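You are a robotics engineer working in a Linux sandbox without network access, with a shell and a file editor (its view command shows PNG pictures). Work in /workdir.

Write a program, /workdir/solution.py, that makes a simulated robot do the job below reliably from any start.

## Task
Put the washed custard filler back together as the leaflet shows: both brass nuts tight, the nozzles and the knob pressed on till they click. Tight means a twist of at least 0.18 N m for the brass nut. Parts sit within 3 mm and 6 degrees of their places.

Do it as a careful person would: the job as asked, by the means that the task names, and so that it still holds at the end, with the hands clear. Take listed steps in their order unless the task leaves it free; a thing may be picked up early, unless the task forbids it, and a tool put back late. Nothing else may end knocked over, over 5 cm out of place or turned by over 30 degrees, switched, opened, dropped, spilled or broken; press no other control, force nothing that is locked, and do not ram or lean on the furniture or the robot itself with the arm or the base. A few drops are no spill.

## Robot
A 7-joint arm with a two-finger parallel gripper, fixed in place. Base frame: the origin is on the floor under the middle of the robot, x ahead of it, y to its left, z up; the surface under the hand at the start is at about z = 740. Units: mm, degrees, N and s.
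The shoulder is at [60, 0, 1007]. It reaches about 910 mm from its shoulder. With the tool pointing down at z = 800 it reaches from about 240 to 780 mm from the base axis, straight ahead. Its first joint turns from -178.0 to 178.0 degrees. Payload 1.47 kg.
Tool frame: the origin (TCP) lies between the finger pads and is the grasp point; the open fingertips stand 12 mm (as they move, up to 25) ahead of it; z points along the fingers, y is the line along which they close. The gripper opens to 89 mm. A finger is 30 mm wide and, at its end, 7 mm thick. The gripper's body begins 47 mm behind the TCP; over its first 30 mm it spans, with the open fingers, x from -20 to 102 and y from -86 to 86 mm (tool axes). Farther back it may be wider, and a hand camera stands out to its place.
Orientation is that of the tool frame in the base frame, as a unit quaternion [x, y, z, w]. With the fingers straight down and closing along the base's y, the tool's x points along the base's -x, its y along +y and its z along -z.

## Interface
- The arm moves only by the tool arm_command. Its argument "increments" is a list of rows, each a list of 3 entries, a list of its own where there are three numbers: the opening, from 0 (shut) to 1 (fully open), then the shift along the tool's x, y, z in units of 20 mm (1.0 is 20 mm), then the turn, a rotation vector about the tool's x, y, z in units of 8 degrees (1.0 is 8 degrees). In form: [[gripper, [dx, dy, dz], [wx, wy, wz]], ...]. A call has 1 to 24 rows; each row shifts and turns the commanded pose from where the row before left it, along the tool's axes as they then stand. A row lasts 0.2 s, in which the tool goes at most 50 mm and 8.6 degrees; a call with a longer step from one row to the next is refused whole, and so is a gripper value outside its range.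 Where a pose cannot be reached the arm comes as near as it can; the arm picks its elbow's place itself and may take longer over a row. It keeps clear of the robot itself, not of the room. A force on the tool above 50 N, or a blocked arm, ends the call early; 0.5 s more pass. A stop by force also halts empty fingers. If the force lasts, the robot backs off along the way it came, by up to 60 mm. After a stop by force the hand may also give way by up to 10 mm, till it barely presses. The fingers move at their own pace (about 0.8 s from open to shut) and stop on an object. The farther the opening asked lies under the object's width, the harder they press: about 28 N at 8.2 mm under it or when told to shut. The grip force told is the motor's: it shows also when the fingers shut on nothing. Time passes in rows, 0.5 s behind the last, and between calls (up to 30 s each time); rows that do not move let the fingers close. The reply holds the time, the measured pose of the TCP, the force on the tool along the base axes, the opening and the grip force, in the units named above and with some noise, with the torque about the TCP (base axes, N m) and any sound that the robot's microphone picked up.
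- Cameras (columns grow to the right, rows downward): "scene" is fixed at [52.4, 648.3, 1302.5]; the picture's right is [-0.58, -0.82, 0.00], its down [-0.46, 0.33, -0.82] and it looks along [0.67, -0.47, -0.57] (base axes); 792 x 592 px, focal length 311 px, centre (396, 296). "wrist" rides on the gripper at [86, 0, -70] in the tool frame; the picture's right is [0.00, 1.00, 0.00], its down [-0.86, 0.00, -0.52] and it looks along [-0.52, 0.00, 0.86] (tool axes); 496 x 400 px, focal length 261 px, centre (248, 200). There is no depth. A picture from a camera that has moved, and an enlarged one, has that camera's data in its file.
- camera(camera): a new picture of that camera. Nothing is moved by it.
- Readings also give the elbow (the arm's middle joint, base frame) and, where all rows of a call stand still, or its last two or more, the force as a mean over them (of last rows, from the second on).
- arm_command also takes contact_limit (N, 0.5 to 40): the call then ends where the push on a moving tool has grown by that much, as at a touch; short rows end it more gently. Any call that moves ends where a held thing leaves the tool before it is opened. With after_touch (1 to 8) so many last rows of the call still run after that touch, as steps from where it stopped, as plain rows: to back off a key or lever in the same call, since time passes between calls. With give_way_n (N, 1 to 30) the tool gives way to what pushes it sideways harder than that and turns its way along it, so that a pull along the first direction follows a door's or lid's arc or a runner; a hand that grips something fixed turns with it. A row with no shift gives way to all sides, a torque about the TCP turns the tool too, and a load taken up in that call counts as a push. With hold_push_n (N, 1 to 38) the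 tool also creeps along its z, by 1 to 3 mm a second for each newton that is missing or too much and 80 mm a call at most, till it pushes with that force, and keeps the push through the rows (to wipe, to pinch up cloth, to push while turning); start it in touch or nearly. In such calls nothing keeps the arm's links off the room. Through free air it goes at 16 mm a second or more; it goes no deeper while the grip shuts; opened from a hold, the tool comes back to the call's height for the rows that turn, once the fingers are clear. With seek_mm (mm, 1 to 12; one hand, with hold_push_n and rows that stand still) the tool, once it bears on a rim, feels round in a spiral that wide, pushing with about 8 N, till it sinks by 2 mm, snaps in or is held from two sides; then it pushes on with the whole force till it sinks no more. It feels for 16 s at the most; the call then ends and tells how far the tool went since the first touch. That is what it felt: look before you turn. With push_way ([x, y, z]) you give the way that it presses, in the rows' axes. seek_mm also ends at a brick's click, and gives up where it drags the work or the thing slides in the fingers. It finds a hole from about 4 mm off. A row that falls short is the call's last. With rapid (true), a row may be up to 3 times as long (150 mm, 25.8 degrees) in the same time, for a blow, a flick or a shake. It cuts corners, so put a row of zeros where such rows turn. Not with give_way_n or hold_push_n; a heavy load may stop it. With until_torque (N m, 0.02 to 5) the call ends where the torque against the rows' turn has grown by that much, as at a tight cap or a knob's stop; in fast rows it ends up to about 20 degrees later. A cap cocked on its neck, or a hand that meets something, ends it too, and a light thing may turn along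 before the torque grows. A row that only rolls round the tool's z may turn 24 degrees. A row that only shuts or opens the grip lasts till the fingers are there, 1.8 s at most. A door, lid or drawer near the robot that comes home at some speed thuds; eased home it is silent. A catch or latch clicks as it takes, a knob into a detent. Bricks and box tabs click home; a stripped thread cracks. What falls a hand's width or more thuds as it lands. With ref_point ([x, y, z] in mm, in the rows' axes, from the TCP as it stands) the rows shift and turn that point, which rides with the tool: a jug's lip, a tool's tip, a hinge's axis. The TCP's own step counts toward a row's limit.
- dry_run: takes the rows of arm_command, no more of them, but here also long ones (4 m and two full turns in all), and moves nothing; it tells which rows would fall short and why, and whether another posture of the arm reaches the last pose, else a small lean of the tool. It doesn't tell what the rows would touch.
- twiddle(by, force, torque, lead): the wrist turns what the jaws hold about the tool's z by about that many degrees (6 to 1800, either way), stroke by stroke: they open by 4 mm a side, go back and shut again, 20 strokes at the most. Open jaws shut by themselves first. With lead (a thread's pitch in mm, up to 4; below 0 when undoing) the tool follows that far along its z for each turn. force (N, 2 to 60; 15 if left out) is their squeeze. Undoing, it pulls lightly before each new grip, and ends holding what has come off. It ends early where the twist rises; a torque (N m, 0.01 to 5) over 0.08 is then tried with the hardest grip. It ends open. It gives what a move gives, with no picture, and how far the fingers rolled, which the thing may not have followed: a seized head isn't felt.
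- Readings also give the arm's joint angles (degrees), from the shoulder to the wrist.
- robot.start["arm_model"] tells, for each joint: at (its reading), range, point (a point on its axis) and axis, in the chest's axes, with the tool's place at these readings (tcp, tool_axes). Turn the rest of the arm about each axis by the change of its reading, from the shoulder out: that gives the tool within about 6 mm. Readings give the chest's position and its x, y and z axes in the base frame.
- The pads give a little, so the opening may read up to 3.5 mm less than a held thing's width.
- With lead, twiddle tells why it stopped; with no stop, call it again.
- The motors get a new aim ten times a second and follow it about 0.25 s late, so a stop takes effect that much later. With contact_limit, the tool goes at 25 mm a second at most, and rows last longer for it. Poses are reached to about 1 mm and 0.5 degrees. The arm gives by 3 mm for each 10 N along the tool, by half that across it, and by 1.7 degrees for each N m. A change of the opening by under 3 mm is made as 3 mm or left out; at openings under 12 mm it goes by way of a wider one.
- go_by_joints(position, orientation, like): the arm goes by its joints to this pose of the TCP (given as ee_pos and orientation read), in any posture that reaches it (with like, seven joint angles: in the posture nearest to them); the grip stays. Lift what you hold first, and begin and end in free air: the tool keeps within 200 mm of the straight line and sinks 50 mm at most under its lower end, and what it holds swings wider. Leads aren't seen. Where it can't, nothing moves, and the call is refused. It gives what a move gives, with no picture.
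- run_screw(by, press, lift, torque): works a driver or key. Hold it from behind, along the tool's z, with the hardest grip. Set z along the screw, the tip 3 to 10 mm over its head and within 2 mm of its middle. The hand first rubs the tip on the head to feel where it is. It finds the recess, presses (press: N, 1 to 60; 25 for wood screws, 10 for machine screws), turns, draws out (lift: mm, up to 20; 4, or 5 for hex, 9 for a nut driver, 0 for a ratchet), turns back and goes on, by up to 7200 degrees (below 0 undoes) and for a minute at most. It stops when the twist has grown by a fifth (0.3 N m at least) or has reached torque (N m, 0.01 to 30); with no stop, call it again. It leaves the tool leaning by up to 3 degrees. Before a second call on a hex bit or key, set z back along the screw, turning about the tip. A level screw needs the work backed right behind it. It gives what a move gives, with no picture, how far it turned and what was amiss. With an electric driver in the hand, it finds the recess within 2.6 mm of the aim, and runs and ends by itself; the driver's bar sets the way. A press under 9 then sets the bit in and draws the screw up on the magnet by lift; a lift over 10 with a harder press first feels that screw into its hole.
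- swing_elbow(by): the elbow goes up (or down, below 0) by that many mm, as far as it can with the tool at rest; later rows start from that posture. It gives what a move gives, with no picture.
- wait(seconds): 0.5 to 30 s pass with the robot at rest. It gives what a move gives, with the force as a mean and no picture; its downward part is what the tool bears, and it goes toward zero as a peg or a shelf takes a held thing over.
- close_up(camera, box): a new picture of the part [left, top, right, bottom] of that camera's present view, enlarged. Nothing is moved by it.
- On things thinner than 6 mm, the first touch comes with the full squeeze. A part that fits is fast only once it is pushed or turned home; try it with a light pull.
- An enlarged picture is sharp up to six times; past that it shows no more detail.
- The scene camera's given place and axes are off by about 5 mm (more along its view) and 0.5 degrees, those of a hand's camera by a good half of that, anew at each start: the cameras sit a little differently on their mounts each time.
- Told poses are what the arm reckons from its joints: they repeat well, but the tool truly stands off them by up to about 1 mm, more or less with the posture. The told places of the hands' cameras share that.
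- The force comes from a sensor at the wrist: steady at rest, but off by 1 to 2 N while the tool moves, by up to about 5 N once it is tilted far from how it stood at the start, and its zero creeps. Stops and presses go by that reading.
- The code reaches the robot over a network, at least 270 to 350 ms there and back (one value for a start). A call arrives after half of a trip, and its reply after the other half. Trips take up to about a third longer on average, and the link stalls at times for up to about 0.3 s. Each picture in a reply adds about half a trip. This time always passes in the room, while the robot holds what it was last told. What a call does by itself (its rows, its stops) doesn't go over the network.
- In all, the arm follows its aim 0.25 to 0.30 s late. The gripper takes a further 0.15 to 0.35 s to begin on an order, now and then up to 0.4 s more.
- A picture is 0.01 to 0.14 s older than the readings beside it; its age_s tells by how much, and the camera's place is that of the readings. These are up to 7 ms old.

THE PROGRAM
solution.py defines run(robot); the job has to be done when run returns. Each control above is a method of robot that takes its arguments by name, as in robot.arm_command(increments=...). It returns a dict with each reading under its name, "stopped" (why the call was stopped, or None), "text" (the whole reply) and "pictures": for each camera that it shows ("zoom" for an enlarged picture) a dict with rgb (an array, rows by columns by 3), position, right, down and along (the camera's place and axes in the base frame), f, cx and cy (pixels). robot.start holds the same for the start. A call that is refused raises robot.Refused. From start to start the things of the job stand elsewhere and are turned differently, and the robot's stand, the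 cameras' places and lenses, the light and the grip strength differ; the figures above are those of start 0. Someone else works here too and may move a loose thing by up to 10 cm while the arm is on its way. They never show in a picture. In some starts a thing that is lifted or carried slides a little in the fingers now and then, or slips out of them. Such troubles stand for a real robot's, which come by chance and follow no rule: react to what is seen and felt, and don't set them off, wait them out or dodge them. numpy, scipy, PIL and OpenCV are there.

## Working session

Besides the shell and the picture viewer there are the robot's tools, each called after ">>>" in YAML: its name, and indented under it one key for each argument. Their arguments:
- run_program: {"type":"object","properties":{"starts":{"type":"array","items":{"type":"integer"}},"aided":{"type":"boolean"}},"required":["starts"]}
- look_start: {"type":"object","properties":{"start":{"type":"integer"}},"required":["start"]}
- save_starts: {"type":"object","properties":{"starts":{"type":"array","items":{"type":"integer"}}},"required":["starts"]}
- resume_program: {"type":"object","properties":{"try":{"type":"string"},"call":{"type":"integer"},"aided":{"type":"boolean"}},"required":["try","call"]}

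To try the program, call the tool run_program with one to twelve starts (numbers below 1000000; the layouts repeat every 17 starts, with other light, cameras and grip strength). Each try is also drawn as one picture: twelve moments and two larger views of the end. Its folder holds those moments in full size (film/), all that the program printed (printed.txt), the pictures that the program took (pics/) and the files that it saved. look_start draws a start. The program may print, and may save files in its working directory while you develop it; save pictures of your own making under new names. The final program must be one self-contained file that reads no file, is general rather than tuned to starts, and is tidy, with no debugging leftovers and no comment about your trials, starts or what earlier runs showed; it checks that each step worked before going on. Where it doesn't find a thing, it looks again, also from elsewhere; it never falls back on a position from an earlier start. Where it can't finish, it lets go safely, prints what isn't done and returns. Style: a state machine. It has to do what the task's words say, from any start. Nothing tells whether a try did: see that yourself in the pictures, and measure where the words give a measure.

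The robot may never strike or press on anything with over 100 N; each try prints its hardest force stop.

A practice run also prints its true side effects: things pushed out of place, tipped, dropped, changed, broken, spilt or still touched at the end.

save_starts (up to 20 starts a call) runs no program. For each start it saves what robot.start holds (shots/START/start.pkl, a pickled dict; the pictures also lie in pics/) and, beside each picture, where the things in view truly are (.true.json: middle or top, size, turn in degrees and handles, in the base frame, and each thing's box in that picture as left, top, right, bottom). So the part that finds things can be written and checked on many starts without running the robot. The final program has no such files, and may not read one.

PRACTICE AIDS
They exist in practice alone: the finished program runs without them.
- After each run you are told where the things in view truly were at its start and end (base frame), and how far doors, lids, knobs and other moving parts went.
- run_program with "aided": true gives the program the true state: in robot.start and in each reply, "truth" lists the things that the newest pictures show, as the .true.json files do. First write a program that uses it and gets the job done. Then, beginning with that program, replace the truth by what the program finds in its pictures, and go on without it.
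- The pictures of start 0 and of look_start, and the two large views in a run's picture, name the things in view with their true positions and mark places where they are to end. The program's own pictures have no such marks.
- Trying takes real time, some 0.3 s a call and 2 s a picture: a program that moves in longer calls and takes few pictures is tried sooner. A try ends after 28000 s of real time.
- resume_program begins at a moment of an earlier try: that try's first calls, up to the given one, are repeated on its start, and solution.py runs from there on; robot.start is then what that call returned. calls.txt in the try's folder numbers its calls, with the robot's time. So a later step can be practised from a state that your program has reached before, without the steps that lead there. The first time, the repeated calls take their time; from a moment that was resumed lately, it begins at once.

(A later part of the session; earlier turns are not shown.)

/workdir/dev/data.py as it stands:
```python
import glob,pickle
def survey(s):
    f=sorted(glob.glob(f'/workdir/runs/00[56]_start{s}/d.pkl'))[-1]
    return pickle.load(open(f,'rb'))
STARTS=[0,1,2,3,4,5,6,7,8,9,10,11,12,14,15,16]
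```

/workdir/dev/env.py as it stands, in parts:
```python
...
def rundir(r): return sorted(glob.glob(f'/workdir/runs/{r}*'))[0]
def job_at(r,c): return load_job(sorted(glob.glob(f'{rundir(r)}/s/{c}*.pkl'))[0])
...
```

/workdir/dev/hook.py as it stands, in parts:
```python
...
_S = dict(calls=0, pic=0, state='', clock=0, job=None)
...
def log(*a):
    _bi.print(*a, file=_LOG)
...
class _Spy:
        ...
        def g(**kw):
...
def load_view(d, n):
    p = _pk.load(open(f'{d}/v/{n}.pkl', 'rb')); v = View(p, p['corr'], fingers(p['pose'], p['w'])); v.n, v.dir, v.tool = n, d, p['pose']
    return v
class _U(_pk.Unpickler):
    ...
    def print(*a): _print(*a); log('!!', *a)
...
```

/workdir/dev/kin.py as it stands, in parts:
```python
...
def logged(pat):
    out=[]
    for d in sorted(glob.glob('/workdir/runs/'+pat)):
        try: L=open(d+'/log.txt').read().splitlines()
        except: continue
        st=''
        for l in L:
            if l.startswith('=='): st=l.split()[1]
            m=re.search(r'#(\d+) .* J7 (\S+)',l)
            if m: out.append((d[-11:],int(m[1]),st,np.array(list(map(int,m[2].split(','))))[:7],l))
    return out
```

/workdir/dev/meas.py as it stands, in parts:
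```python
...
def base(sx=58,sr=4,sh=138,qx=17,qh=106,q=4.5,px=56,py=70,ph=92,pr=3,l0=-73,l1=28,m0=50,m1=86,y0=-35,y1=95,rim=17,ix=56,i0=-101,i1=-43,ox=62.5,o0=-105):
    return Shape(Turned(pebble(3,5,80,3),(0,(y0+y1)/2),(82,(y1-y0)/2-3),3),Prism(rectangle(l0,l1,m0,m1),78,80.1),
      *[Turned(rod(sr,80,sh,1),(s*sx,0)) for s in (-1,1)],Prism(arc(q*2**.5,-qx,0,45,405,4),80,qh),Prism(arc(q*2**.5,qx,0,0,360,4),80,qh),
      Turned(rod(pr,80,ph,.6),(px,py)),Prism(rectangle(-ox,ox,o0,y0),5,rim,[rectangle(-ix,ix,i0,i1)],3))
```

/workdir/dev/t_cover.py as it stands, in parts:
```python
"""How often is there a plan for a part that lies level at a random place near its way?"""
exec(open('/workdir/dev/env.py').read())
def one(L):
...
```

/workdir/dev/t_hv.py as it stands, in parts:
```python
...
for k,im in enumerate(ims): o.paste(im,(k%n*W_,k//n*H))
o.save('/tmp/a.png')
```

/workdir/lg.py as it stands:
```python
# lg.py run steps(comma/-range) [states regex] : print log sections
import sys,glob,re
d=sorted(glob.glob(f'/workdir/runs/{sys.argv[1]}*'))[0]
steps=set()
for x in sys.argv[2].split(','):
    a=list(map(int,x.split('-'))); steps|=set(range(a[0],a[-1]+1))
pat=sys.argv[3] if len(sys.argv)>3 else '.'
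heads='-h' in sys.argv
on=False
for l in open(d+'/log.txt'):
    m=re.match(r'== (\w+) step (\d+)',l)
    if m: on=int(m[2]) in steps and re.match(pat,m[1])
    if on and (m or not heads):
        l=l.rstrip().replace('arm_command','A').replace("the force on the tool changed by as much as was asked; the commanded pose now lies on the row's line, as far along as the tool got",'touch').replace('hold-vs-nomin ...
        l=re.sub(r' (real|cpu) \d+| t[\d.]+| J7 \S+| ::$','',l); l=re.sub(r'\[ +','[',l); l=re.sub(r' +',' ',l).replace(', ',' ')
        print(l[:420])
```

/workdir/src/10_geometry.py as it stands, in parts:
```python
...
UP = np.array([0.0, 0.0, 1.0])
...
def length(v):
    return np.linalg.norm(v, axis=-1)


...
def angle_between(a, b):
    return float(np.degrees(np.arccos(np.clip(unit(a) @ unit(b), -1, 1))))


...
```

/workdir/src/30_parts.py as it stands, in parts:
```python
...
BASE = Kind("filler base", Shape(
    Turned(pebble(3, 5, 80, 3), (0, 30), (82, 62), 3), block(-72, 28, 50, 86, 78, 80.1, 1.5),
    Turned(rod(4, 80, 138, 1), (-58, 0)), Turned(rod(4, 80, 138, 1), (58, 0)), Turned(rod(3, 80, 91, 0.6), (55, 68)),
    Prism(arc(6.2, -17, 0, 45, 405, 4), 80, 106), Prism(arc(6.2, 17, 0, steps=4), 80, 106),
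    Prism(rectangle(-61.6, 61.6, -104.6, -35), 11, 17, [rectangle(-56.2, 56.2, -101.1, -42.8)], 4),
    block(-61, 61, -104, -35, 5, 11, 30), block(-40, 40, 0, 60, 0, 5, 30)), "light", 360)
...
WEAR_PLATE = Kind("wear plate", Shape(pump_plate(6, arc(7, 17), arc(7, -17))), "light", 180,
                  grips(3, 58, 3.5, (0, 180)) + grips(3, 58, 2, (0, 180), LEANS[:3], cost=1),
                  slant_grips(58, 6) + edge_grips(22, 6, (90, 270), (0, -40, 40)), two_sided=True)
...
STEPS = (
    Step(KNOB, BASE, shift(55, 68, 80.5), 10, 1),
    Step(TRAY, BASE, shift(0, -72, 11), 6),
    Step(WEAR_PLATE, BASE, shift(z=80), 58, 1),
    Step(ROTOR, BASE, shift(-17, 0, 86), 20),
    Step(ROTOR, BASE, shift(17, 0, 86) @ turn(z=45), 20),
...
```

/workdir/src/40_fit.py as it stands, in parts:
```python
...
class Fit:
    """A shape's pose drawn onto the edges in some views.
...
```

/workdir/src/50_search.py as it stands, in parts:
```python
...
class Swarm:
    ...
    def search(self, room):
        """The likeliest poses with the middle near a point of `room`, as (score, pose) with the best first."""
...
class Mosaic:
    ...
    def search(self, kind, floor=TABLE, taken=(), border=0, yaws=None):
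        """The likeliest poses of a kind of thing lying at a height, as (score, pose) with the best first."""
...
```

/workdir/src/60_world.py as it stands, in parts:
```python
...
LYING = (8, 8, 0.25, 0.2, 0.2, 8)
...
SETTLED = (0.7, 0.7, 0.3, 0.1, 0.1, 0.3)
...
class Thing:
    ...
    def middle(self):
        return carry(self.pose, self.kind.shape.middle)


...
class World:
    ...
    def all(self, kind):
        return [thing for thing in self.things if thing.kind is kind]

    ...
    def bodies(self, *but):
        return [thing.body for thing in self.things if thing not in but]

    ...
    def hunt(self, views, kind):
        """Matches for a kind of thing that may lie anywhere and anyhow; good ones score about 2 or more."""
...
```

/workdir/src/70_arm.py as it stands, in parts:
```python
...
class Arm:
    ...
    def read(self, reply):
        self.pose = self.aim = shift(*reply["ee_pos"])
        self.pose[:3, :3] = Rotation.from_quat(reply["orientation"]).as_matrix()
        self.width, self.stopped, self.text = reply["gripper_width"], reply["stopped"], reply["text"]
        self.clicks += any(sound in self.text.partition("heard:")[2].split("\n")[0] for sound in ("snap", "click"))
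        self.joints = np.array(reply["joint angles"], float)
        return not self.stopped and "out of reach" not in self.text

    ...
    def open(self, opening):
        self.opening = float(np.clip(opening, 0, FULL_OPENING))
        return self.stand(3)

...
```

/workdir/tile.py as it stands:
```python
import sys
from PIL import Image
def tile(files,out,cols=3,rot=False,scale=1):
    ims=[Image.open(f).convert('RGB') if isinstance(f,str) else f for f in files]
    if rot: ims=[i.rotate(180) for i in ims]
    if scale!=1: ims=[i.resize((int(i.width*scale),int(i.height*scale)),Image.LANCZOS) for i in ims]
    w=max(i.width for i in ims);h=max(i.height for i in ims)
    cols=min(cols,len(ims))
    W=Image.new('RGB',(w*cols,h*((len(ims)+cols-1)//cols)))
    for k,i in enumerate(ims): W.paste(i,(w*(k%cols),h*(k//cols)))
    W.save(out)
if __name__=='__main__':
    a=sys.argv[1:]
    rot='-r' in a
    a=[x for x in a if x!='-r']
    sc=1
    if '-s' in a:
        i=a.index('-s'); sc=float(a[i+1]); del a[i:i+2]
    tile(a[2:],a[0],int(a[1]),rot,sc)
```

```bash
cd /workdir && python3 lg.py 028_start30 2 | grep -v "^ fit" | cut -c1-170 | sed -n 10,75p
```

```text
 #473 A[6] {cl: 5} p[33.7 593.0 774.4] F[0.1 -0.3 0.0] T[0.03 0.03 0.02] w72.4 g0.0
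 #474 A[3] p[33.3 592.9 774.1] F[-0.07 -0.34 0.08] T[-0.04 -0.13 0.01] w58.0 g26.7
== lift step 2 wear plate call 474 H [-0.55 0. 0.01] [0. 0. 0.] to-seat [-368.8 -98.72 -63.34] [-0.22 0.42 5.09]
 #475 A[4] p[33.7 593.3 814.5] F[-0.2 0.1 -4.5] T[-0.03 0.01 0.01] w58.0 g26.9
== carry step 2 wear plate call 476 H [-1.28 -0.11 0.39] [0.15 0.07 0. ] to-seat [-368.32 -98.37 -23.77] [-0.33 0.41 5.03]
 #478 A[17] p[491.4 490.3 934.1] F[0.2 0.2 -4.0] T[-0.03 0.07 0.01] w58.0 g26.9
 #479 A[8] {cl: 5} p[490.7 491.5 863.0] F[0.0 -0.1 -3.9] T[0.01 0.02 0.03] w58.0 g27.0
INJECTED wall drop wear plate 2 height 101
 #480 A[3] p[491.0 490.9 864.2] F[-0.14 0.1 -1.23] T[-0.05 0.0 0.0] w76.0 g0.2
 #481 A[3] p[490.9 490.9 864.1] F[-0.21 0.2 -0.53] T[-0.05 0.0 0.0] w0.0 g21.5
!! wear plate carry: injected wall drop
== recover step 2 wear plate call 481 H [-1.28 -0.11 0.39] [0.15 0.07 0. ] to-seat [40.49 132.85 22.23] [-0.08 0.35 5.09]
 #482 A[1] p[490.9 490.9 864.1] F[-0.22 0.19 -0.55] T[-0.07 0.0 0.0] w0.0 g20.4
 #483 A[3] p[490.9 490.9 864.1] F[-0.22 0.17 -0.53] T[-0.01 -0.02 0.0] w72.0 g0.0
 #484 A[4] p[491.1 491.0 943.4] F[-0.1 -0.3 -0.2] T[0.01 0.0 0.0] w72.0 g0.0
== search step 2 wear plate call 484
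 #486 A[16] p[507.2 426.7 960.1] F[-0.1 0.1 -0.1] T[-0.02 0.0 -0.01] w88.8 g0.1
 #489 A[4] p[428.0 497.3 959.9] F[0.1 0.2 0.2] T[-0.04 0.04 0.0] w88.8 g0.1
== choose step 2 wear plate call 490
== approach step 2 wear plate call 490
 #492 A[24] p[515.1 497.1 960.3] F[-0.1 0.1 -0.4] T[-0.02 0.0 0.01] w0.0 g20.2
 #493 A[4] p[514.1 496.9 863.6] F[-0.2 -0.2 -0.6] T[0.02 -0.02 0.02] w0.0 g20.2
== choose step 2 wear plate call 494
== approach step 2 wear plate call 494
 #496 A[24] p[523.6 487.9 865.2] F[0.0 -0.1 -0.5] T[0.0 0.03 0.01] w0.0 g20.2
 #497 A[3] p[524.1 487.7 865.3] F[-0.2 -0.1 -0.5] T[0.0 0.0 0.01] w0.0 g20.1
 #499 A[3] p[525.1 488.5 810.1] F[-0.2 0.2 -0.2] T[-0.04 -0.01 0.01] w0.0 g20.3
== pick step 2 wear plate call 499
 #501 A[6] {cl: 5} p[524.2 487.9 785.0] F[-0.4 -0.3 0.1] T[0.0 -0.03 0.01] w0.0 g20.0
== drag step 2 wear plate call 501
 #502 A[7] {'hold_push_n': 6 'push_way': [0.0 0.0 1.0]} p[519.2 482.9 784.8] F[2.2 1.7 5.7] T[0.11 -0.09 0.0] w0.0 g21.2
 #503 A[4] p[516.2 480.4 858.6] F[-0.1 0.0 -1.0] T[-0.03 0.02 0.02] w0.0 g20.0
== search step 2 wear plate call 503
 #505 A[15] p[495.7 415.4 960.6] F[0.0 0.2 0.1] T[-0.03 0.02 0.0] w88.8 g0.0
 #508 A[5] p[415.5 484.9 960.4] F[-0.1 -0.1 0.3] T[-0.02 0.0 0.0] w88.8 g0.0
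== choose step 2 wear plate call 509
== approach step 2 wear plate call 509
 #511 A[8] p[529.4 484.4 864.5] F[0.1 -0.1 -0.4] T[0.01 0.04 0.0] w0.0 g22.1
 #513 A[3] p[527.4 482.5 811.4] F[-0.2 -0.2 -0.4] T[0.01 -0.03 0.0] w0.0 g22.0
== pick step 2 wear plate call 513
 #515 A[6] {cl: 5} p[527.9 482.3 785.7] F[-0.2 0.2 -0.3] T[-0.04 -0.02 0.01] w0.0 g22.3
== drag step 2 wear plate call 515
 #516 A[8] {'hold_push_n': 6 'push_way': [-0.05 0.0 1.0]} p[511.5 482.8 784.2] F[3.0 -0.3 5.5] T[0.02 -0.14 -0.03] w0.0 g21.8
 #517 A[4] p[506.7 482.4 859.2] F[-0.4 0.2 -0.6] T[-0.04 -0.05 0.02] w0.0 g22.2
== search step 2 wear plate call 517
 #519 A[8] p[484.0 421.9 960.9] F[-0.2 0.0 0.0] T[-0.03 -0.01 0.0] w88.8 g0.1
 #522 A[5] p[402.6 489.8 960.3] F[0.0 -0.1 0.2] T[-0.01 0.01 0.01] w88.8 g0.1
== choose step 2 wear plate call 523
== approach step 2 wear plate call 523
 #525 A[9] p[522.0 490.6 865.1] F[0.0 0.2 -0.2] T[-0.05 0.01 0.0] w0.0 g22.2
 #527 A[3] p[520.3 488.8 810.9] F[-0.1 0.1 -0.5] T[-0.05 0.0 0.01] w0.0 g21.7
== pick step 2 wear plate call 527
 #529 A[7] {cl: 5} p[520.6 489.9 785.3] F[-0.2 -0.1 -0.4] T[0.0 -0.01 0.01] w0.0 g21.9
== drag step 2 wear plate call 529
 #530 A[9] {'hold_push_n': 6 'push_way': [-0.04 0.01 1.0]} p[504.0 490.0 784.5] F[3.3 -1.4 6.3] T[0.03 -0.12 -0.02] w0.0 g21.8
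 #531 A[4] p[500.6 489.1 859.5] F[0.3 -0.1 -0.2] T[0.0 0.05 0.01] w0.0 g22.1
!! wear plate drag: it is still hemmed in
== recover step 2 wear plate call 531
 #532 A[1] p[500.5 489.0 859.2] F[-0.03 0.17 -0.35] T[-0.05 0.01 0.01] w0.0 g22.0
 #533 A[3] p[500.5 489.0 859.2] F[-0.03 0.15 -0.36] T[-0.04 0.0 0.01] w0.0 g22.1
 #534 A[4] p[499.6 487.8 938.9] F[-0.4 -0.2 -0.9] T[0.0 -0.04 0.0] w0.0 g21.7
== search step 2 wear plate call 534
 #536 A[6] p[488.8 416.6 960.4] F[-0.1 -0.1 0.1] T[0.0 0.01 0.01] w88.8 g0.1
 #539 A[4] p[395.7 494.5 960.7] F[-0.2 0.1 0.5] T[-0.06 0.03 -0.01] w88.8 g0.1
== choose step 2 wear plate call 540
== approach step 2 wear plate call 540
```

```bash
cd /workdir && python3 lg.py 028_start85 2 | grep -v "^ fit" | cut -c1-170 | sed -n 8,50p
```

```text
== lift step 2 wear plate call 172 H [-0.1 0. 0.37] [0. 0. 0.] to-seat [377.87 130.28 -64.71] [0.45 -0.07 -1.46]
 #173 A[4] p[388.0 400.6 815.2] F[0.0 -0.2 -3.9] T[0.04 0.03 0.0] w58.0 g28.0
== carry step 2 wear plate call 174 H [0.37 0.28 0.25] [-0.2 -0.02 0.01] to-seat [377.54 131.17 -24.54] [0.42 0.04 -1.52]
 #176 A[19] p[630.9 -41.0 935.6] F[0.1 -0.2 -3.7] T[0.04 0.03 0.02] w58.0 g27.8
 #177 A[8] {cl: 5} p[631.6 -40.1 864.7] F[-0.1 0.0 -3.5] T[0.01 -0.01 0.01] w58.0 g27.6
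INJECTED wall drop wear plate 2 height 103
 #178 A[3] p[631.6 -40.2 864.8] F[-0.15 0.01 -1.05] T[0.04 0.01 0.01] w76.0 g0.0 :: heard: thud
 #179 A[3] p[631.7 -40.1 864.9] F[-0.01 -0.05 -0.17] T[0.03 0.02 0.01] w0.0 g22.3
!! wear plate carry: injected wall drop
== recover step 2 wear plate call 179 H [0.37 0.28 0.25] [-0.2 -0.02 0.01] to-seat [-53.6 -129.32 23.24] [0.42 -0.04 -1.54]
 #180 A[1] p[631.7 -40.2 864.9] F[0.0 -0.05 -0.15] T[0.02 0.02 0.01] w0.0 g21.9
 #181 A[3] p[631.7 -40.1 864.9] F[-0.02 -0.04 -0.15] T[0.03 0.02 0.01] w71.6 g0.1
 #182 A[4] p[631.2 -40.5 944.6] F[0.1 0.1 -0.5] T[0.0 0.04 0.01] w71.6 g0.0
== search step 2 wear plate call 182
 #184 A[16] p[590.8 -90.3 959.9] F[-0.2 0.3 0.0] T[-0.03 -0.03 0.0] w88.8 g0.1
 #187 A[4] p[598.4 15.9 959.9] F[0.1 0.1 -0.1] T[-0.01 0.01 0.01] w88.8 g0.1
!! wear plate search: it is not to be seen
== recover step 2 wear plate call 188
 #189 A[1] p[598.4 15.5 959.9] F[-0.01 0.11 -0.05] T[0.0 0.01 0.01] w88.8 g0.0
== sweep step 2 wear plate call 189
 #191 A[16] p[376.2 424.4 1098.8] F[0.2 -0.3 -0.1] T[0.07 0.03 0.04] w88.8 g0.1
 #194 A[7] p[502.9 290.6 1099.8] F[0.1 0.0 0.0] T[0.01 0.03 0.02] w88.8 g0.1
 #197 A[6] p[576.0 120.9 1100.3] F[0.2 0.0 0.3] T[0.01 0.06 0.02] w88.8 g0.0
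 #200 A[6] p[585.8 -62.1 1099.9] F[-0.1 0.1 -0.2] T[0.0 -0.01 0.0] w88.8 g0.3
 #203 A[6] p[532.9 -238.9 1100.3] F[0.1 0.1 0.1] T[0.01 0.02 -0.01] w88.8 g0.1
 #206 A[6] p[423.0 -385.5 1100.5] F[-0.2 0.4 0.4] T[0.01 0.01 0.02] w88.8 g0.1
 #209 A[6] p[268.7 -486.9 1100.8] F[0.1 0.2 0.2] T[0.02 0.04 0.0] w88.8 g0.1
 #212 A[7] p[268.0 -305.3 1070.1] F[-0.2 0.1 0.1] T[0.01 -0.01 0.02] w88.8 g0.1
 #215 A[5] p[378.0 -188.5 1070.1] F[-0.1 0.1 0.2] T[0.02 0.01 0.02] w88.8 g0.0
 #218 A[5] p[428.2 -36.8 1069.1] F[-0.4 0.1 -0.3] T[0.01 -0.06 0.02] w88.8 g0.0
 #221 A[6] p[409.4 122.2 1070.1] F[0.0 -0.1 -0.1] T[0.01 0.0 0.01] w88.8 g0.0
 #224 A[5] p[325.2 258.3 1070.2] F[0.0 -0.1 -0.3] T[0.05 0.0 0.02] w88.8 g0.1
== take_stock step 2 wear plate call 225
 filler base 1.22 [499.98 18.5 808.69] -92 0
 pump housing 1.42 [557.55 222.84 751.92] -85 0
 pump gasket 1.55 [476.6 394.58 753.97] 87 0
 follower plate 1.7 [597.18 -331.8 768.99] -90 0
 hopper lid 1.74 [386.66 -376.3 757.24] -92 0
 pump cover 1.24 [567.56 390.05 764.03] 87 0
 dose knob 1.58 [570.69 -39.01 829.63] -17 0
 hopper 1.52 [711.93 -157.73 799.96] -93 0
 hopper stand 1.35 [559.84 -165.72 749.53] -91 0
 lobe rotor 1.31 [472.3 196.31 750.88] -12 0
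```

```bash
cd /workdir && cat > /tmp/v.py <<'E'
__name__='x'; exec(open('/workdir/dev/env.py').read())
ims=[]
for a in sys.argv[2:]:
    r,n=a.split(':')
    for k in n.split(','):
        v=load_view(rundir(r),int(k)); im=cv2.resize((255*(v.rgb/255)**0.8).astype('u1'),None,fx=1.3,fy=1.3,interpolation=cv2.INTER_CUBIC); cv2.putText(im,f'{r} {k}',(5,15),0,0.5,(255,255,0)); ims.append(Image.fromarray(im))
tile(ims,'/tmp/a.png',int(sys.argv[1]))
E
python3 /tmp/v.py 2 028_start85:185,188 028_start30:487,490,537,540
```

```text
(no output)
```

View /tmp/a.png

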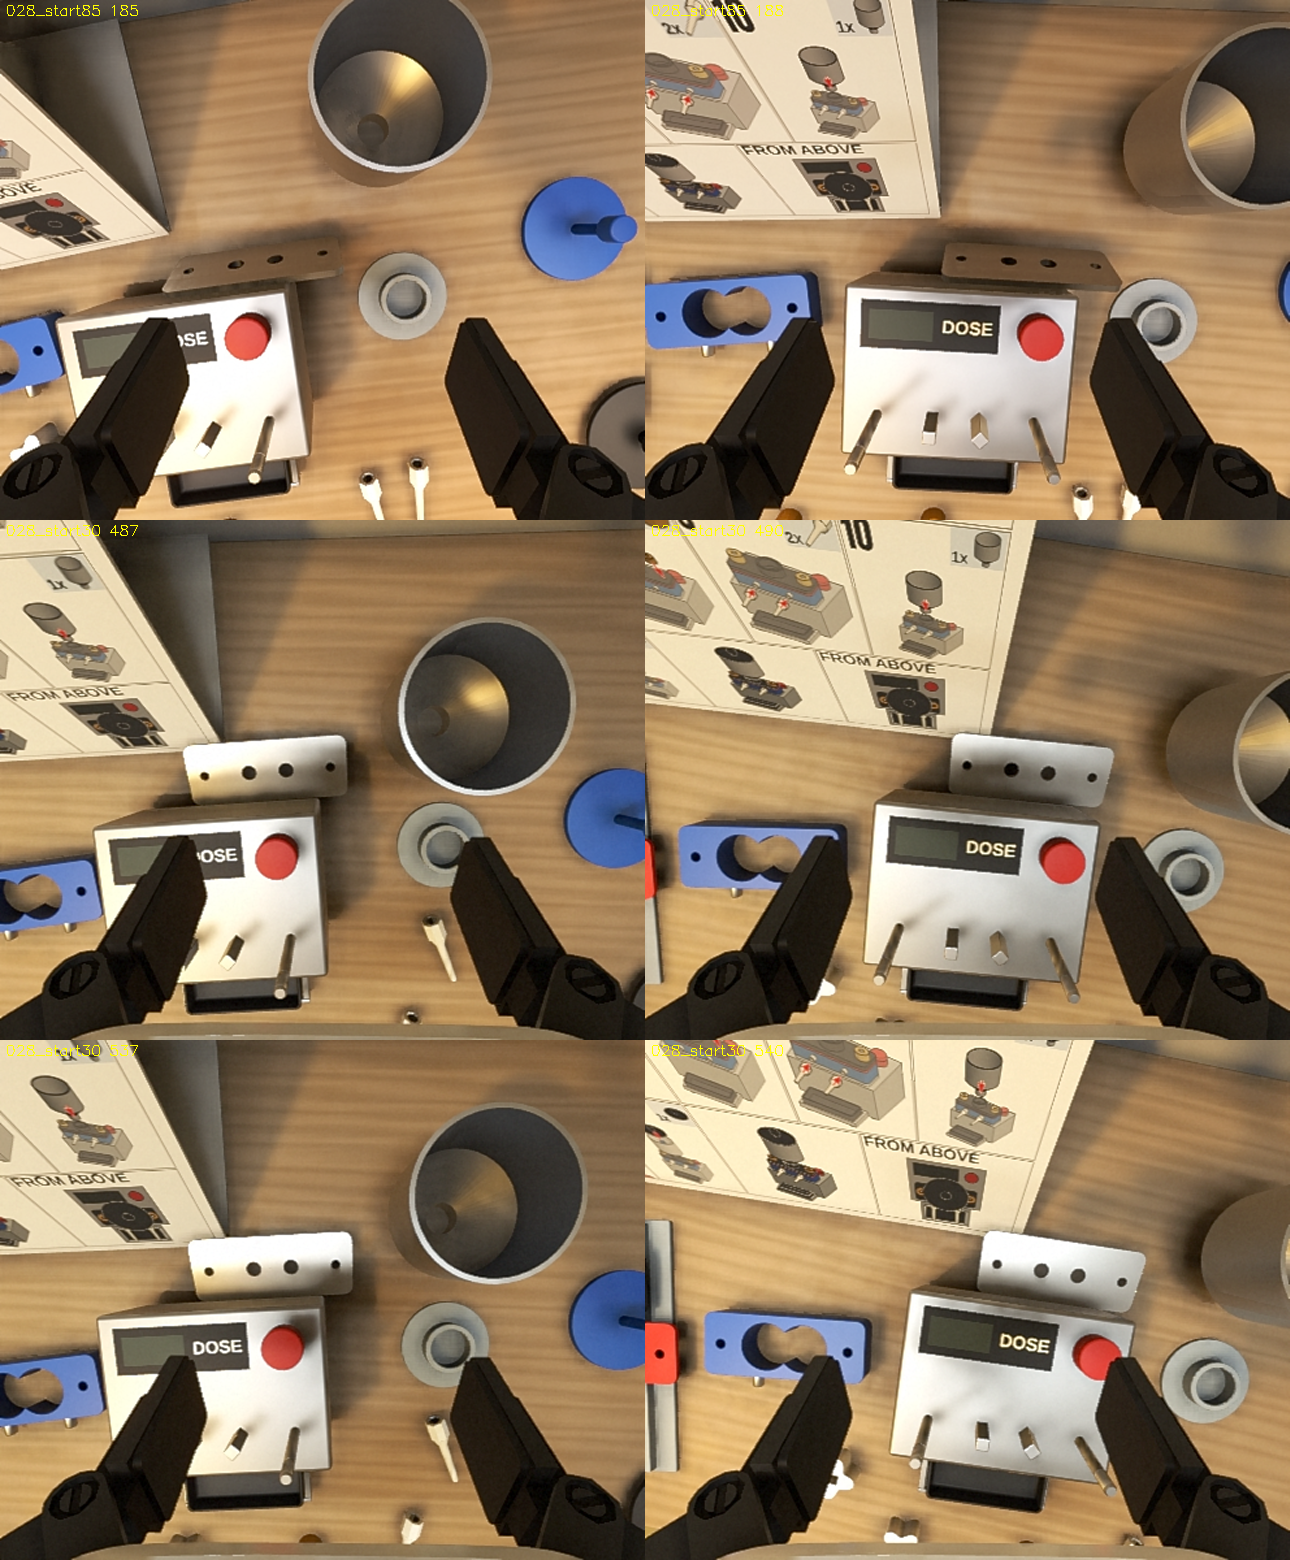

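```bash
cd /workdir && export OMP_NUM_THREADS=1 && cat > /tmp/t.py <<'E'
__name__='x'; exec(open('/workdir/dev/env.py').read())
_S['state']='sweep'
import re
# wear plate: fit at seat when absent (calibration views) and present (verify view)
for r in sorted(glob.glob('runs/02[6-8]_start*')):
    r=r.split('/')[1]
    L=open(rundir(r)+'/log.txt').read()
    m=re.search(r'== verify step 2 wear plate call (\d+)',L)
    if not m: continue
    job=job_at(r,m.group(1)+'_verify'); base=job.world.all(BASE)[0]; pose=base.pose@STEPS[2].seat
    n=int(m.group(1))+1
    cal=sorted(set(int(x) for x in re.findall(r'fit BASE v\[(\d+)\]',L[:L.index('== take_stock')])))[-4:]
    out=[]
    for k in [n]+cal:
        v=load_view(rundir(r),k); v.pose=v.told@job.arm.correction
        f=Fit([v],WEAR_PLATE.shape,pose,LYING,4,[base.body]); g=Fit([v],WEAR_PLATE.shape,pose,SETTLED,2,[base.body])
        out.append(f'{f.score:.2f}/{g.score:.2f}({length((f.pose-pose)[:3,3]):.1f})')
    print(r,out)
E
python3 /tmp/t.py
```

```text
026_start51 ['0.77/0.77(1.0)', '0.32/0.31(5.9)', '0.30/0.25(4.1)', '0.23/0.24(4.6)', '0.30/0.30(3.6)']
026_start52 ['0.63/0.63(0.7)', '0.30/0.25(5.9)', '0.21/0.24(4.4)', '0.22/0.22(1.9)', '0.26/0.28(3.7)']
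026_start53 ['0.57/0.57(0.6)', '0.35/0.30(4.8)', '0.22/0.20(4.1)', '0.28/0.24(4.1)', '0.26/0.30(2.9)']
026_start54 ['0.59/0.61(0.5)', '0.39/0.20(5.3)', '0.20/0.25(0.6)', '0.28/0.23(4.2)', '0.25/0.26(4.1)']
026_start56 ['0.61/0.61(0.3)', '0.35/0.17(6.2)', '0.28/0.23(3.3)', '0.22/0.23(1.2)', '0.29/0.29(4.1)']
026_start61 ['0.46/0.49(1.6)', '0.27/0.17(3.5)', '0.27/0.23(4.0)', '0.17/0.21(3.1)', '0.33/0.25(3.9)']
026_start64 ['0.65/0.64(0.7)', '0.32/0.20(6.3)', '0.27/0.23(4.6)', '0.18/0.21(1.8)', '0.31/0.29(3.5)']
026_start65 ['0.48/0.49(0.9)', '0.28/0.13(5.9)', '0.26/0.22(3.6)', '0.17/0.22(0.9)', '0.32/0.28(3.8)']
027_start30 ['0.67/0.68(0.9)', '0.24/0.17(4.3)', '0.28/0.23(4.8)', '0.22/0.15(4.1)', '0.34/0.27(5.2)']
027_start64 ['0.69/0.69(0.3)', '0.32/0.19(6.2)', '0.21/0.24(4.2)', '0.19/0.21(1.3)', '0.32/0.33(3.4)']
027_start68 ['0.72/0.73(1.1)', '0.36/0.24(6.2)', '0.29/0.25(4.5)', '0.19/0.18(0.3)', '0.28/0.30(3.4)']
027_start72 ['0.55/0.56(0.7)', '0.32/0.26(5.0)', '0.28/0.22(4.3)', '0.27/0.23(4.4)', '0.25/0.25(3.6)']
027_start73 ['0.57/0.59(0.9)', '0.32/0.18(6.3)', '0.27/0.24(4.0)', '0.20/0.18(1.4)', '0.39/0.31(5.1)']
027_start74 ['0.67/0.67(1.1)', '0.27/0.22(4.8)', '0.23/0.09(4.8)', '0.38/0.33(4.0)', '0.18/0.21(0.6)']
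027_start75 ['0.45/0.46(0.8)', '0.31/0.25(5.6)', '0.21/0.22(4.7)', '0.26/0.21(3.8)', '0.32/0.25(3.4)']
027_start76 ['0.61/0.63(0.6)', '0.26/0.22(3.5)', '0.24/0.23(2.5)', '0.26/0.25(3.4)', '0.19/0.24(0.2)']
027_start79 ['0.49/0.49(0.4)', '0.30/0.26(5.3)', '0.28/0.23(4.3)', '0.22/0.23(4.2)', '0.30/0.26(5.2)']
027_start83 ['0.61/0.62(1.5)', '0.36/0.21(5.7)', '0.23/0.22(4.7)', '0.26/0.21(4.0)', '0.27/0.27(4.0)']
028_start74 ['0.63/0.64(1.7)', '0.26/0.22(3.2)', '0.25/0.09(3.5)', '0.38/0.32(5.6)', '0.22/0.22(1.2)']
028_start87 ['0.42/0.55(0.5)', '0.32/0.24(5.1)', '0.27/0.23(4.1)', '0.28/0.23(4.2)', '0.29/0.26(4.4)']
028_start88 ['0.54/0.54(0.6)', '0.40/0.36(4.3)', '0.21/0.24(2.3)', '0.26/0.24(4.1)', '0.28/0.26(3.0)']
028_start91 ['0.71/0.71(1.1)', '0.27/0.24(2.9)', '0.27/0.10(2.9)', '0.36/0.32(4.7)', '0.24/0.22(2.1)']
028_start93 ['0.59/0.59(0.6)', '0.28/0.24(4.2)', '0.25/0.24(2.9)', '0.34/0.30(4.7)', '0.24/0.22(4.5)']
```

```bash
cd /workdir && export OMP_NUM_THREADS=1 && cat > /tmp/t2.py <<'E'
__name__='x'; exec(open('/workdir/dev/env.py').read())
_S['state']='sweep'
for r,c,ns in (('028_start85','182_search',(185,188)),('028_start90','208_search',(211,214))):
  for col in ('light','steel'):
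    WEAR_PLATE.colour=col
    job=job_at(r,c); W=job.world; W.things.remove(job.thing)
    vs=[load_view(rundir(r),n) for n in ns]
    hits=W.hunt(vs,WEAR_PLATE)
    print(r,col,[(round(h.score,2),h.middle.round().tolist(),round(angle_between(h.pose[:3,2],UP))) for h in sorted(hits,key=lambda h:-h.score)[:4]])
  base=W.all(BASE)[0]; pose=base.pose@STEPS[2].seat
  print('seat',[round(Fit(vs,WEAR_PLATE.shape,pose,s,k,W.bodies()).score,2) for s,k in ((LYING,4),(SETTLED,2))])
E
python3 /tmp/t2.py
```

```text
028_start85 light [(np.float64(1.37), [597.0, 18.0, 833.0], 79), (np.float64(1.15), [680.0, 103.0, 752.0], 7), (np.float64(1.13), [570.0, 10.0, 832.0], 11), (np.float64(1.13), [680.0, 112.0, 743.0], 0)]
028_start85 steel [(np.float64(1.41), [680.0, 112.0, 743.0], 0), (np.float64(1.4), [574.0, 13.0, 821.0], 22), (np.float64(1.38), [680.0, 112.0, 743.0], 0), (np.float64(1.37), [570.0, 6.0, 830.0], 16)]
seat [0.24, 0.31]
028_start90 light [(np.float64(1.3), [418.0, 540.0, 792.0], 63), (np.float64(1.15), [443.0, 561.0, 782.0], 23), (np.float64(1.08), [444.0, 562.0, 779.0], 24), (np.float64(1.05), [463.0, 513.0, 828.0], 80)]
028_start90 steel [(np.float64(1.5), [449.0, 565.0, 766.0], 20), (np.float64(1.49), [449.0, 566.0, 766.0], 23), (np.float64(1.48), [477.0, 504.0, 814.0], 95), (np.float64(1.41), [475.0, 425.0, 822.0], 111)]
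seat [0.38, 0.39]
```

```bash
cd /workdir && python3 lg.py 028_start30 0 | grep -v "fit BASE" | grep "KNOB\|==\|!!\|INJ" | cut -c1-150 | sed -n 4,60p
```

```text
== choose step 0 dose knob call 48
INJECTED flip dose knob
== approach step 0 dose knob call 48
 fit KNOB v[54] score 0.75 n148 at [443.52 296.58 747.94] moved [-2.08 0.28 -0.17] [-0.01 -0.02 -3.74]
 fit KNOB v[54] score 0.75 n148 at [442.98 296.71 747.42] moved [-2.63 0.41 -0.69] [-0.04 0.15 -0.06]
 fit KNOB v[54] score 0.75 n148 at [442.98 296.71 747.42] moved [-2.63 0.41 -0.69] [-0.05 0.15 -0.05]
 fit KNOB v[54] score 0.88 n125 at [443.33 296.62 747.77] moved [-0.19 0.04 -0.18] [-0. -0. -0.]
== pick step 0 dose knob call 55
 fit KNOB v[56] score 0.74 n147 at [443.04 296.8 747.88] moved [-0.29 0.19 0.12] [0.01 0.02 0.32]
 fit KNOB v[56] score 0.74 n147 at [443.13 296.78 747.92] moved [-0.2 0.16 0.16] [0.1 0.18 0.07]
 fit KNOB v[56] score 0.74 n147 at [443.15 296.77 747.93] moved [-0.19 0.15 0.17] [0.11 0.16 0.13]
 fit KNOB v[56] score 0.87 n123 at [443.11 296.78 747.92] moved [0.08 -0.03 0.04] [0. 0. 0.]
== lift step 0 dose knob call 58 H [0.25 0. 0.18] [0. 0. 0.] to-seat [8.41 -3.08 6.87] [75.07 53.88 38.28]
 fit KNOB v[60] score 0.63 n95 at [442.29 296.53 753.3 ] moved [0.18 0.12 0.15] [0.27 0.67 0.04]
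 fit KNOB v[60] score 0.64 n96 at [443.25 296.2 753.68] moved [1.15 -0.21 0.54] [0.08 0.18 0.03]
== carry step 0 dose knob call 60 H [0.54 -0.16 -0.12] [0.02 -0.72 -0.05] to-seat [3.87 -0.22 6.32] [75.17 54.49 38.57]
== set_down step 0 dose knob call 60 H [0.54 -0.16 -0.12] [0.02 -0.72 -0.05] to-seat [3.87 -0.22 6.32] [75.17 54.49 38.57]
== search step 0 dose knob call 65
 fit KNOB v[72 79] score 0.77 n235 at [447.75 221.03 748.24] moved [0.41 -0.06 0.13] [-0.05 -0.03 5.69]
 fit KNOB v[72 79] score 0.78 n232 at [447.71 221.02 748.5 ] moved [0.37 -0.06 0.8 ] [0.6 -4.19 5.91]
 fit KNOB v[72 79] score 0.76 n232 at [447.78 221.02 748.23] moved [0.31 0.1 0.12] [-0.05 -0.03 -1.96]
 fit KNOB v[72 79] score 0.80 n235 at [447.8 221.07 748.58] moved [0.34 0.15 0.71] [1.25 -3.18 1.31]
 fit KNOB v[72 79] score 0.77 n234 at [447.77 221.05 748.27] moved [-0.56 -1.03 0.16] [-0.05 -0.03 6.63]
 fit KNOB v[72 79] score 0.40 n229 at [448.29 221.25 751.71] moved [-0.03 -0.82 -2.22] [2.32 -0.68 -2.87]
 fit KNOB v[72 79] score 0.80 n234 at [447.76 221.03 748.26] moved [-0.46 -1.28 0.15] [-0.04 -0.02 -8.23]
 fit KNOB v[72 79] score 0.39 n230 at [448.27 221.12 751.15] moved [0.05 -1.19 -2.27] [1.63 -0.8 -0.55]
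 fit KNOB v[72 79] score 0.75 n233 at [447.76 221.05 748.26] moved [0.19 -0.93 0.15] [-0.05 -0.03 6.78]
 fit KNOB v[72 79] score 0.79 n235 at [447.79 221.17 748.82] moved [0.22 -0.81 -1.57] [-12.07 1.84 4.89]
 fit KNOB v[72 79] score 0.76 n235 at [447.78 221.02 748.23] moved [-0.02 -1.51 0.12] [-0.05 -0.03 1.47]
 fit KNOB v[72 79] score 0.50 n230 at [448.41 220.41 746.54] moved [0.61 -2.12 -6.83] [3.67 -0.98 7.2 ]
 fit KNOB v[72 79] score 0.76 n235 at [447.77 221.01 748.22] moved [0.25 -1.18 0.11] [-0.05 -0.03 0.45]
 fit KNOB v[72 79] score 0.35 n252 at [447.92 219.79 746.61] moved [0.4 -2.4 -7.32] [-1.29 -8.19 -3.36]
 fit KNOB v[72 79] score 0.77 n232 at [447.77 221.02 748.23] moved [-0.89 -1. 0.12] [-0.05 -0.03 -2.46]
 fit KNOB v[72 79] score 0.33 n248 at [448.34 219.74 752.8 ] moved [-0.32 -2.28 -0.82] [-3.55 3.31 -4.14]
 fit KNOB v[72 79] score 0.80 n234 at [447.76 221.03 748.28] moved [-0.04 -1.77 0.17] [-0.04 -0.02 -8.64]
 fit KNOB v[72 79] score 0.45 n251 at [447.33 220.71 748.08] moved [-0.48 -2.09 -6.04] [1.81 2.13 2.86]
 fit KNOB v[72 79] score 0.77 n235 at [447.77 221.03 748.23] moved [-0.07 -1.83 0.12] [-0.05 -0.02 0.18]
 fit KNOB v[72 79] score 0.44 n251 at [447.25 220.72 748.2 ] moved [-0.59 -2.14 -5.89] [-0.97 4.08 -6.78]
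== choose step 0 dose knob call 79
== approach step 0 dose knob call 79
 fit KNOB v[83] score 0.85 n115 at [446.74 221.06 748.07] moved [-0.96 0.04 -0.04] [-0.02 -0.01 -1.29]
 fit KNOB v[83] score 0.85 n115 at [446.6 220.97 747.79] moved [-1.1 -0.05 -0.71] [1.94 -0.87 -0.91]
 fit KNOB v[83] score 0.85 n115 at [446.6 220.97 747.79] moved [-1.1 -0.05 -0.71] [1.94 -0.87 -0.92]
 fit KNOB v[83] score 0.78 n146 at [446.72 221.05 748.02] moved [-0.02 -0.01 -0.05] [-0.01 -0. -0. ]
== choose step 0 dose knob call 83
== approach step 0 dose knob call 83
 fit KNOB v[87] score 0.79 n126 at [445.78 221.14 748.05] moved [-0.94 0.09 0.03] [0.01 -0.01 -0.42]
 fit KNOB v[87] score 0.82 n126 at [446.07 221.19 748.03] moved [-0.65 0.14 0.01] [-0.54 2.17 -0.43]
 fit KNOB v[87] score 0.82 n126 at [446.05 221.19 748.01] moved [-0.68 0.14 -0.01] [-0.52 2.17 -0.29]
 fit KNOB v[87] score 0.88 n104 at [445.82 221.14 748.06] moved [0.04 0. 0.01] [-0. -0. 0.]
== choose step 0 dose knob call 87
== approach step 0 dose knob call 87
 fit KNOB v[91] score 0.83 n112 at [446.76 221.29 748.11] moved [0.94 0.15 0. ] [-0. 0. -1.2]
 fit KNOB v[91] score 0.83 n113 at [446.85 221.28 748.25] moved [1.03 0.13 0.19] [-0.06 0.65 0.84]
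 fit KNOB v[91] score 0.83 n113 at [446.85 221.28 748.25] moved [1.03 0.13 0.19] [-0.05 0.66 0.74]
 fit KNOB v[91] score 0.77 n143 at [446.76 221.29 748.11] moved [0.01 0. 0. ] [-0. 0. -0.]
!! dose knob approach: it does not lie as it seemed to
```

```bash
cd /workdir && python3 lg.py 028_start30 0 | grep "==\|!!\|INJ" | cut -c1-60 | awk '{printf "%s %s %s; ", $1=="!!"?"!!":$2, $1=="!!"?$4:"", $1=="!!"?"":$8}' ; echo; python3 /tmp/v.py 3 028_start30:54,56,79,83,87,91
```

```text
sweep  0; calibrate  36; take_stock  48; choose  48; flip  ; approach  48; pick  55; lift  58; carry  60; set_down  60; search  65; choose  79; approach  79; choose  83; approach  83; choose  87; approach  87; !! approach: ; recover  91; search  94; choose  102; approach  102; choose  106; approach  106; choose  110; approach  110; choose  114; approach  114; !! approach: ; recover  118; search  121; choose  129; approach  129; choose  133; approach  133; choose  137; approach  137; choose  141; approach  141; !! approach: ; recover  145; search  148; choose  156; approach  156; choose  160; approach  160; choose  164; approach  164; choose  168; approach  168; !! approach: ; recover  172; search  175; choose  183; approach  183; choose  187; approach  187; choose  191; approach  191; choose  195; approach  195; !! approach: ; recover  199; search  202; choose  210; approach  210; choose  214; approach  214; choose  218; approach  218; choose  222; approach  222; !! approach: ; recover  226; search  229; choose  237; approach  237; choose  241; approach  241; choose  245; approach  245; choose  249; approach  249; !! approach: ; recover  253; search  256; choose  264; approach  264; choose  268; approach  268; choose  272; approach  272; choose  276; approach  276; !! approach: ; recover  280;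 search  283; choose  291; approach  291; choose  295; approach  295; choose  303; approach  303; choose  308; approach  308; !! approach: ; recover  313; search  316; choose  325; approach  325; choose  329; approach  329; pick  334; lift  337; carry  339; set_down  339; search  344; choose  355; approach  355; choose  358; approach  358; pick  362; lift  365; carry  367; set_down  367; !! set_down: ; recover  372; search  375; choose  386; approach  386; choose  389; approach  389; pick  396; lift  399; carry  401; set_down  401; search  406; choose  414; approach  414; pick  418; lift  421; carry  423; align  425; insert  428; press_down  431; release  438; verify  440; next_step  441; 
```

View /tmp/a.png

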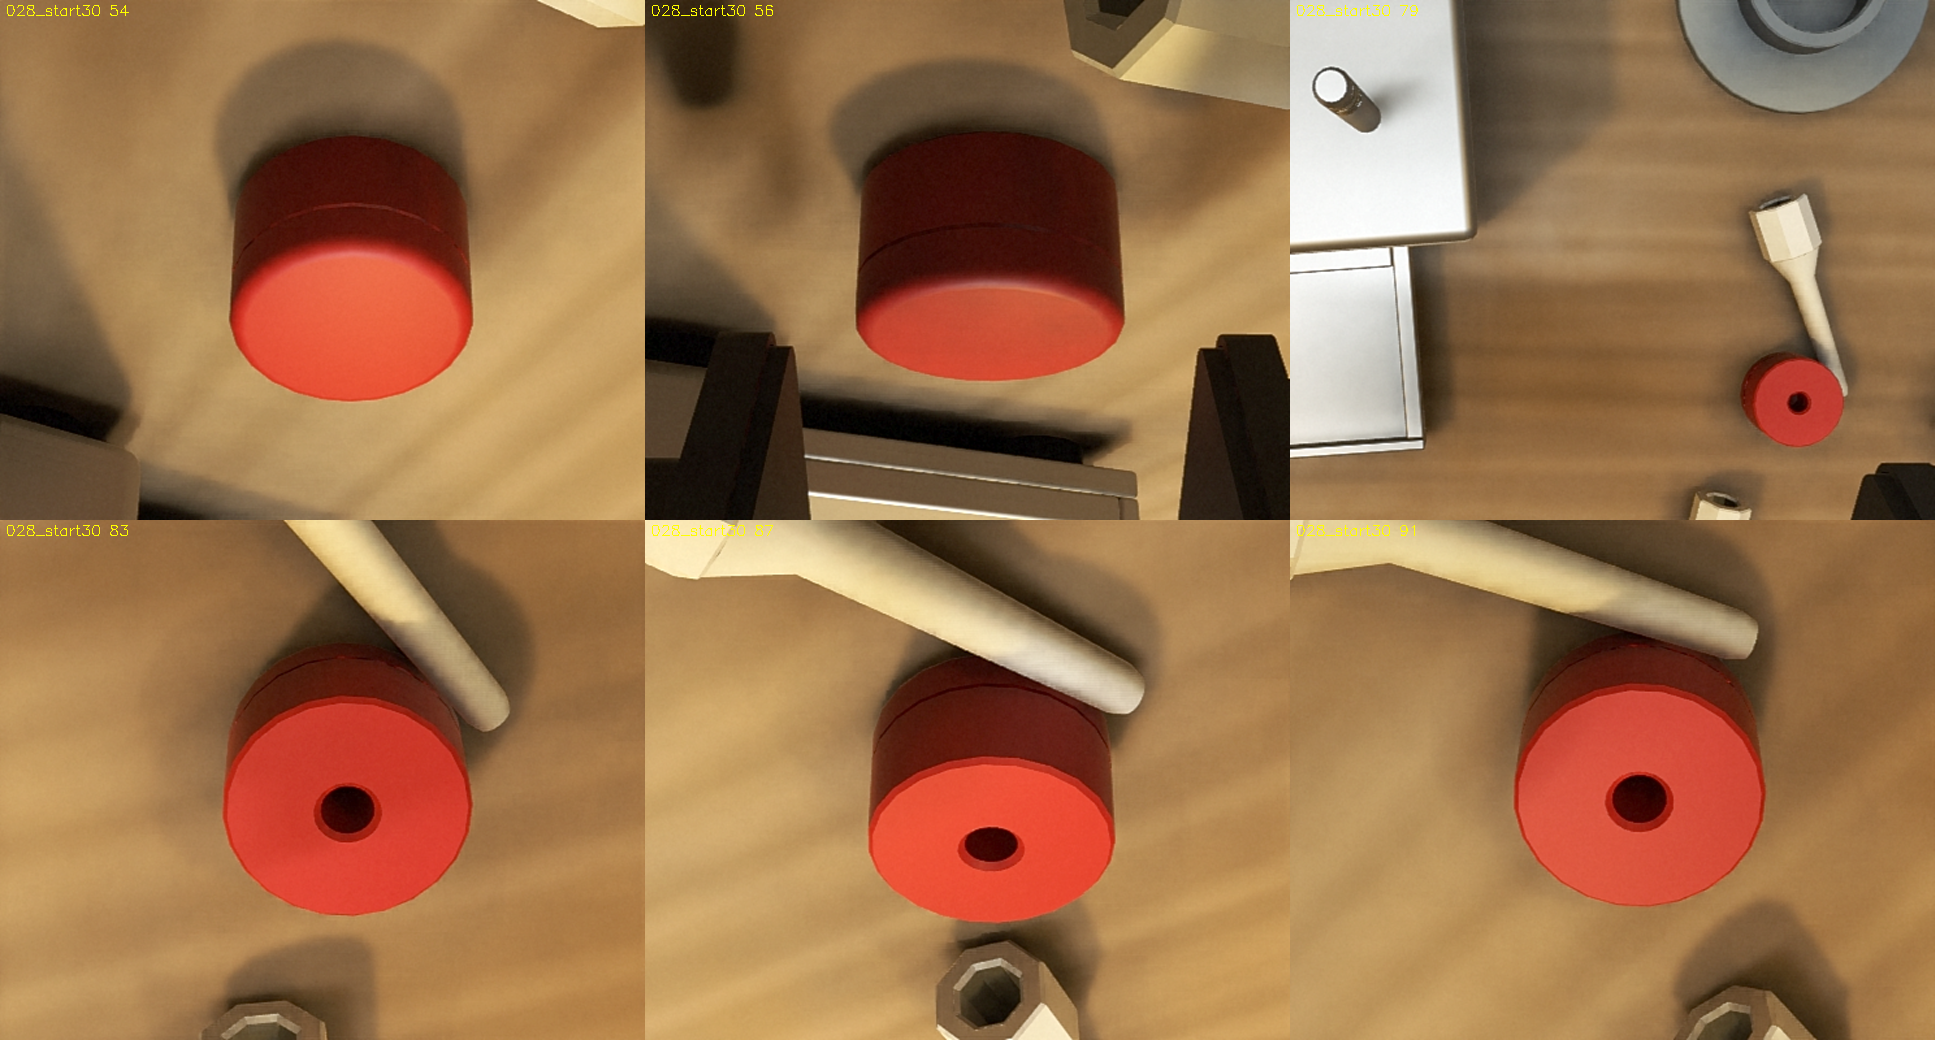

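```bash
cd /workdir && cp -r src dev/src_028 && cat ed.py && cat src/10_geometry.py && grep -n "def arc" -A6 src/20_solids.py
```

```text
def sub(f,a,b,n=1):
    import glob
    p=glob.glob(f'/workdir/src/{f}*')[0] if f[0].isdigit() else '/workdir/'+f
    s=open(p).read()
    assert s.count(a)>=1, ('missing',f,a[:80])
    assert n==0 or s.count(a)==n, ('count',s.count(a),f,a[:80])
    open(p,'w').write(s.replace(a,b))
def between(f,a,b,new):
    import glob
    p=glob.glob(f'/workdir/src/{f}*')[0] if f[0].isdigit() else '/workdir/'+f
    s=open(p).read(); i=s.index(a); j=s.index(b,i+1) if b else len(s)
    open(p,'w').write(s[:i]+new+s[j:])
import contextlib
import copy
import functools

import cv2
import numpy as np
from scipy.spatial import cKDTree
from scipy.spatial.transform import Rotation

TABLE = 740.0
SHOULDER = np.array([60.0, 0.0, 1007.0])
FULL_OPENING = 88.9
SHORTEST_STRETCH, LONGEST_STRETCH = 170.0, 636.0
WIDEST_BEARING = 106.0
UP = np.array([0.0, 0.0, 1.0])


# ---------------------------------------------------------------- poses (4 x 4, mm and degrees)

def shift(x=0.0, y=0.0, z=0.0):
    pose = np.eye(4)
    pose[:3, 3] = x, y, z
    return pose


def turn(x=0.0, y=0.0, z=0.0):
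    pose = np.eye(4)
    pose[:3, :3] = cv2.Rodrigues(np.radians([x, y, z]))[0]
    return pose


def inverse(pose):
    out = np.eye(4)
    out[:3, :3] = pose[:3, :3].T
    out[:3, 3] = -pose[:3, 3] @ pose[:3, :3]
    return out


def carry(pose, points):
    return np.asarray(points, float) @ pose[:3, :3].T + pose[:3, 3]


def rotvec(pose):
    return Rotation.from_matrix(pose[:3, :3]).as_rotvec(degrees=True)


def length(v):
    return np.linalg.norm(v, axis=-1)


def unit(v):
    v = np.asarray(v, float)
    return v / (length(v)[..., None] + 1e-12)


def wrap(angle, period=360.0):
    return (angle + period / 2) % period - period / 2


def heading(v):
    return float(np.degrees(np.arctan2(v[1], v[0])))


def angle_between(a, b):
    return float(np.degrees(np.arccos(np.clip(unit(a) @ unit(b), -1, 1))))


def swing(a, b):
    """The shortest turn that takes direction a to direction b."""
    return turn(*unit(np.cross(a, b)) * angle_between(a, b))


def about(point, rotation):
    return shift(*point) @ rotation @ shift(*-np.asarray(point, float))


def blend(a, b, share):
    return shift(*share * (b - a)[:3, 3]) @ a @ turn(*share * rotvec(inverse(a) @ b))


def to_polar(pose):
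    """A tool pose as bearing, radius, height, lean (two numbers) and roll, seen from the shoulder."""
    offset = pose[:3, 3] - SHOULDER
    local = turn(z=-heading(offset)) @ pose
    lean = swing(-UP, local[:3, 2])
    roll = heading((inverse(lean) @ local)[:3, 0])
    return np.array([heading(offset), length(offset[:2]), pose[2, 3], *rotvec(lean)[:2], roll])


def from_polar(polar):
    bearing, radius, height, lean_x, lean_y, roll = polar
    return (shift(*SHOULDER[:2]) @ turn(z=bearing) @ shift(radius, 0, height)
            @ turn(lean_x, lean_y) @ turn(z=roll) @ turn(x=180))

4:def arc(radius, x=0.0, y=0.0, start=0.0, end=360.0, steps=48):
5-    angles = np.radians(np.linspace(start, end, steps, endpoint=abs(end - start) < 360))
6-    return np.stack([x + radius * np.cos(angles), y + radius * np.sin(angles)], axis=1)
7-
8-
9-def rectangle(x0, x1, y0, y1, corner=0.0, steps=7):
10-    corners = np.array([(x1, y1), (x0, y1), (x0, y0), (x1, y0)], float)
```

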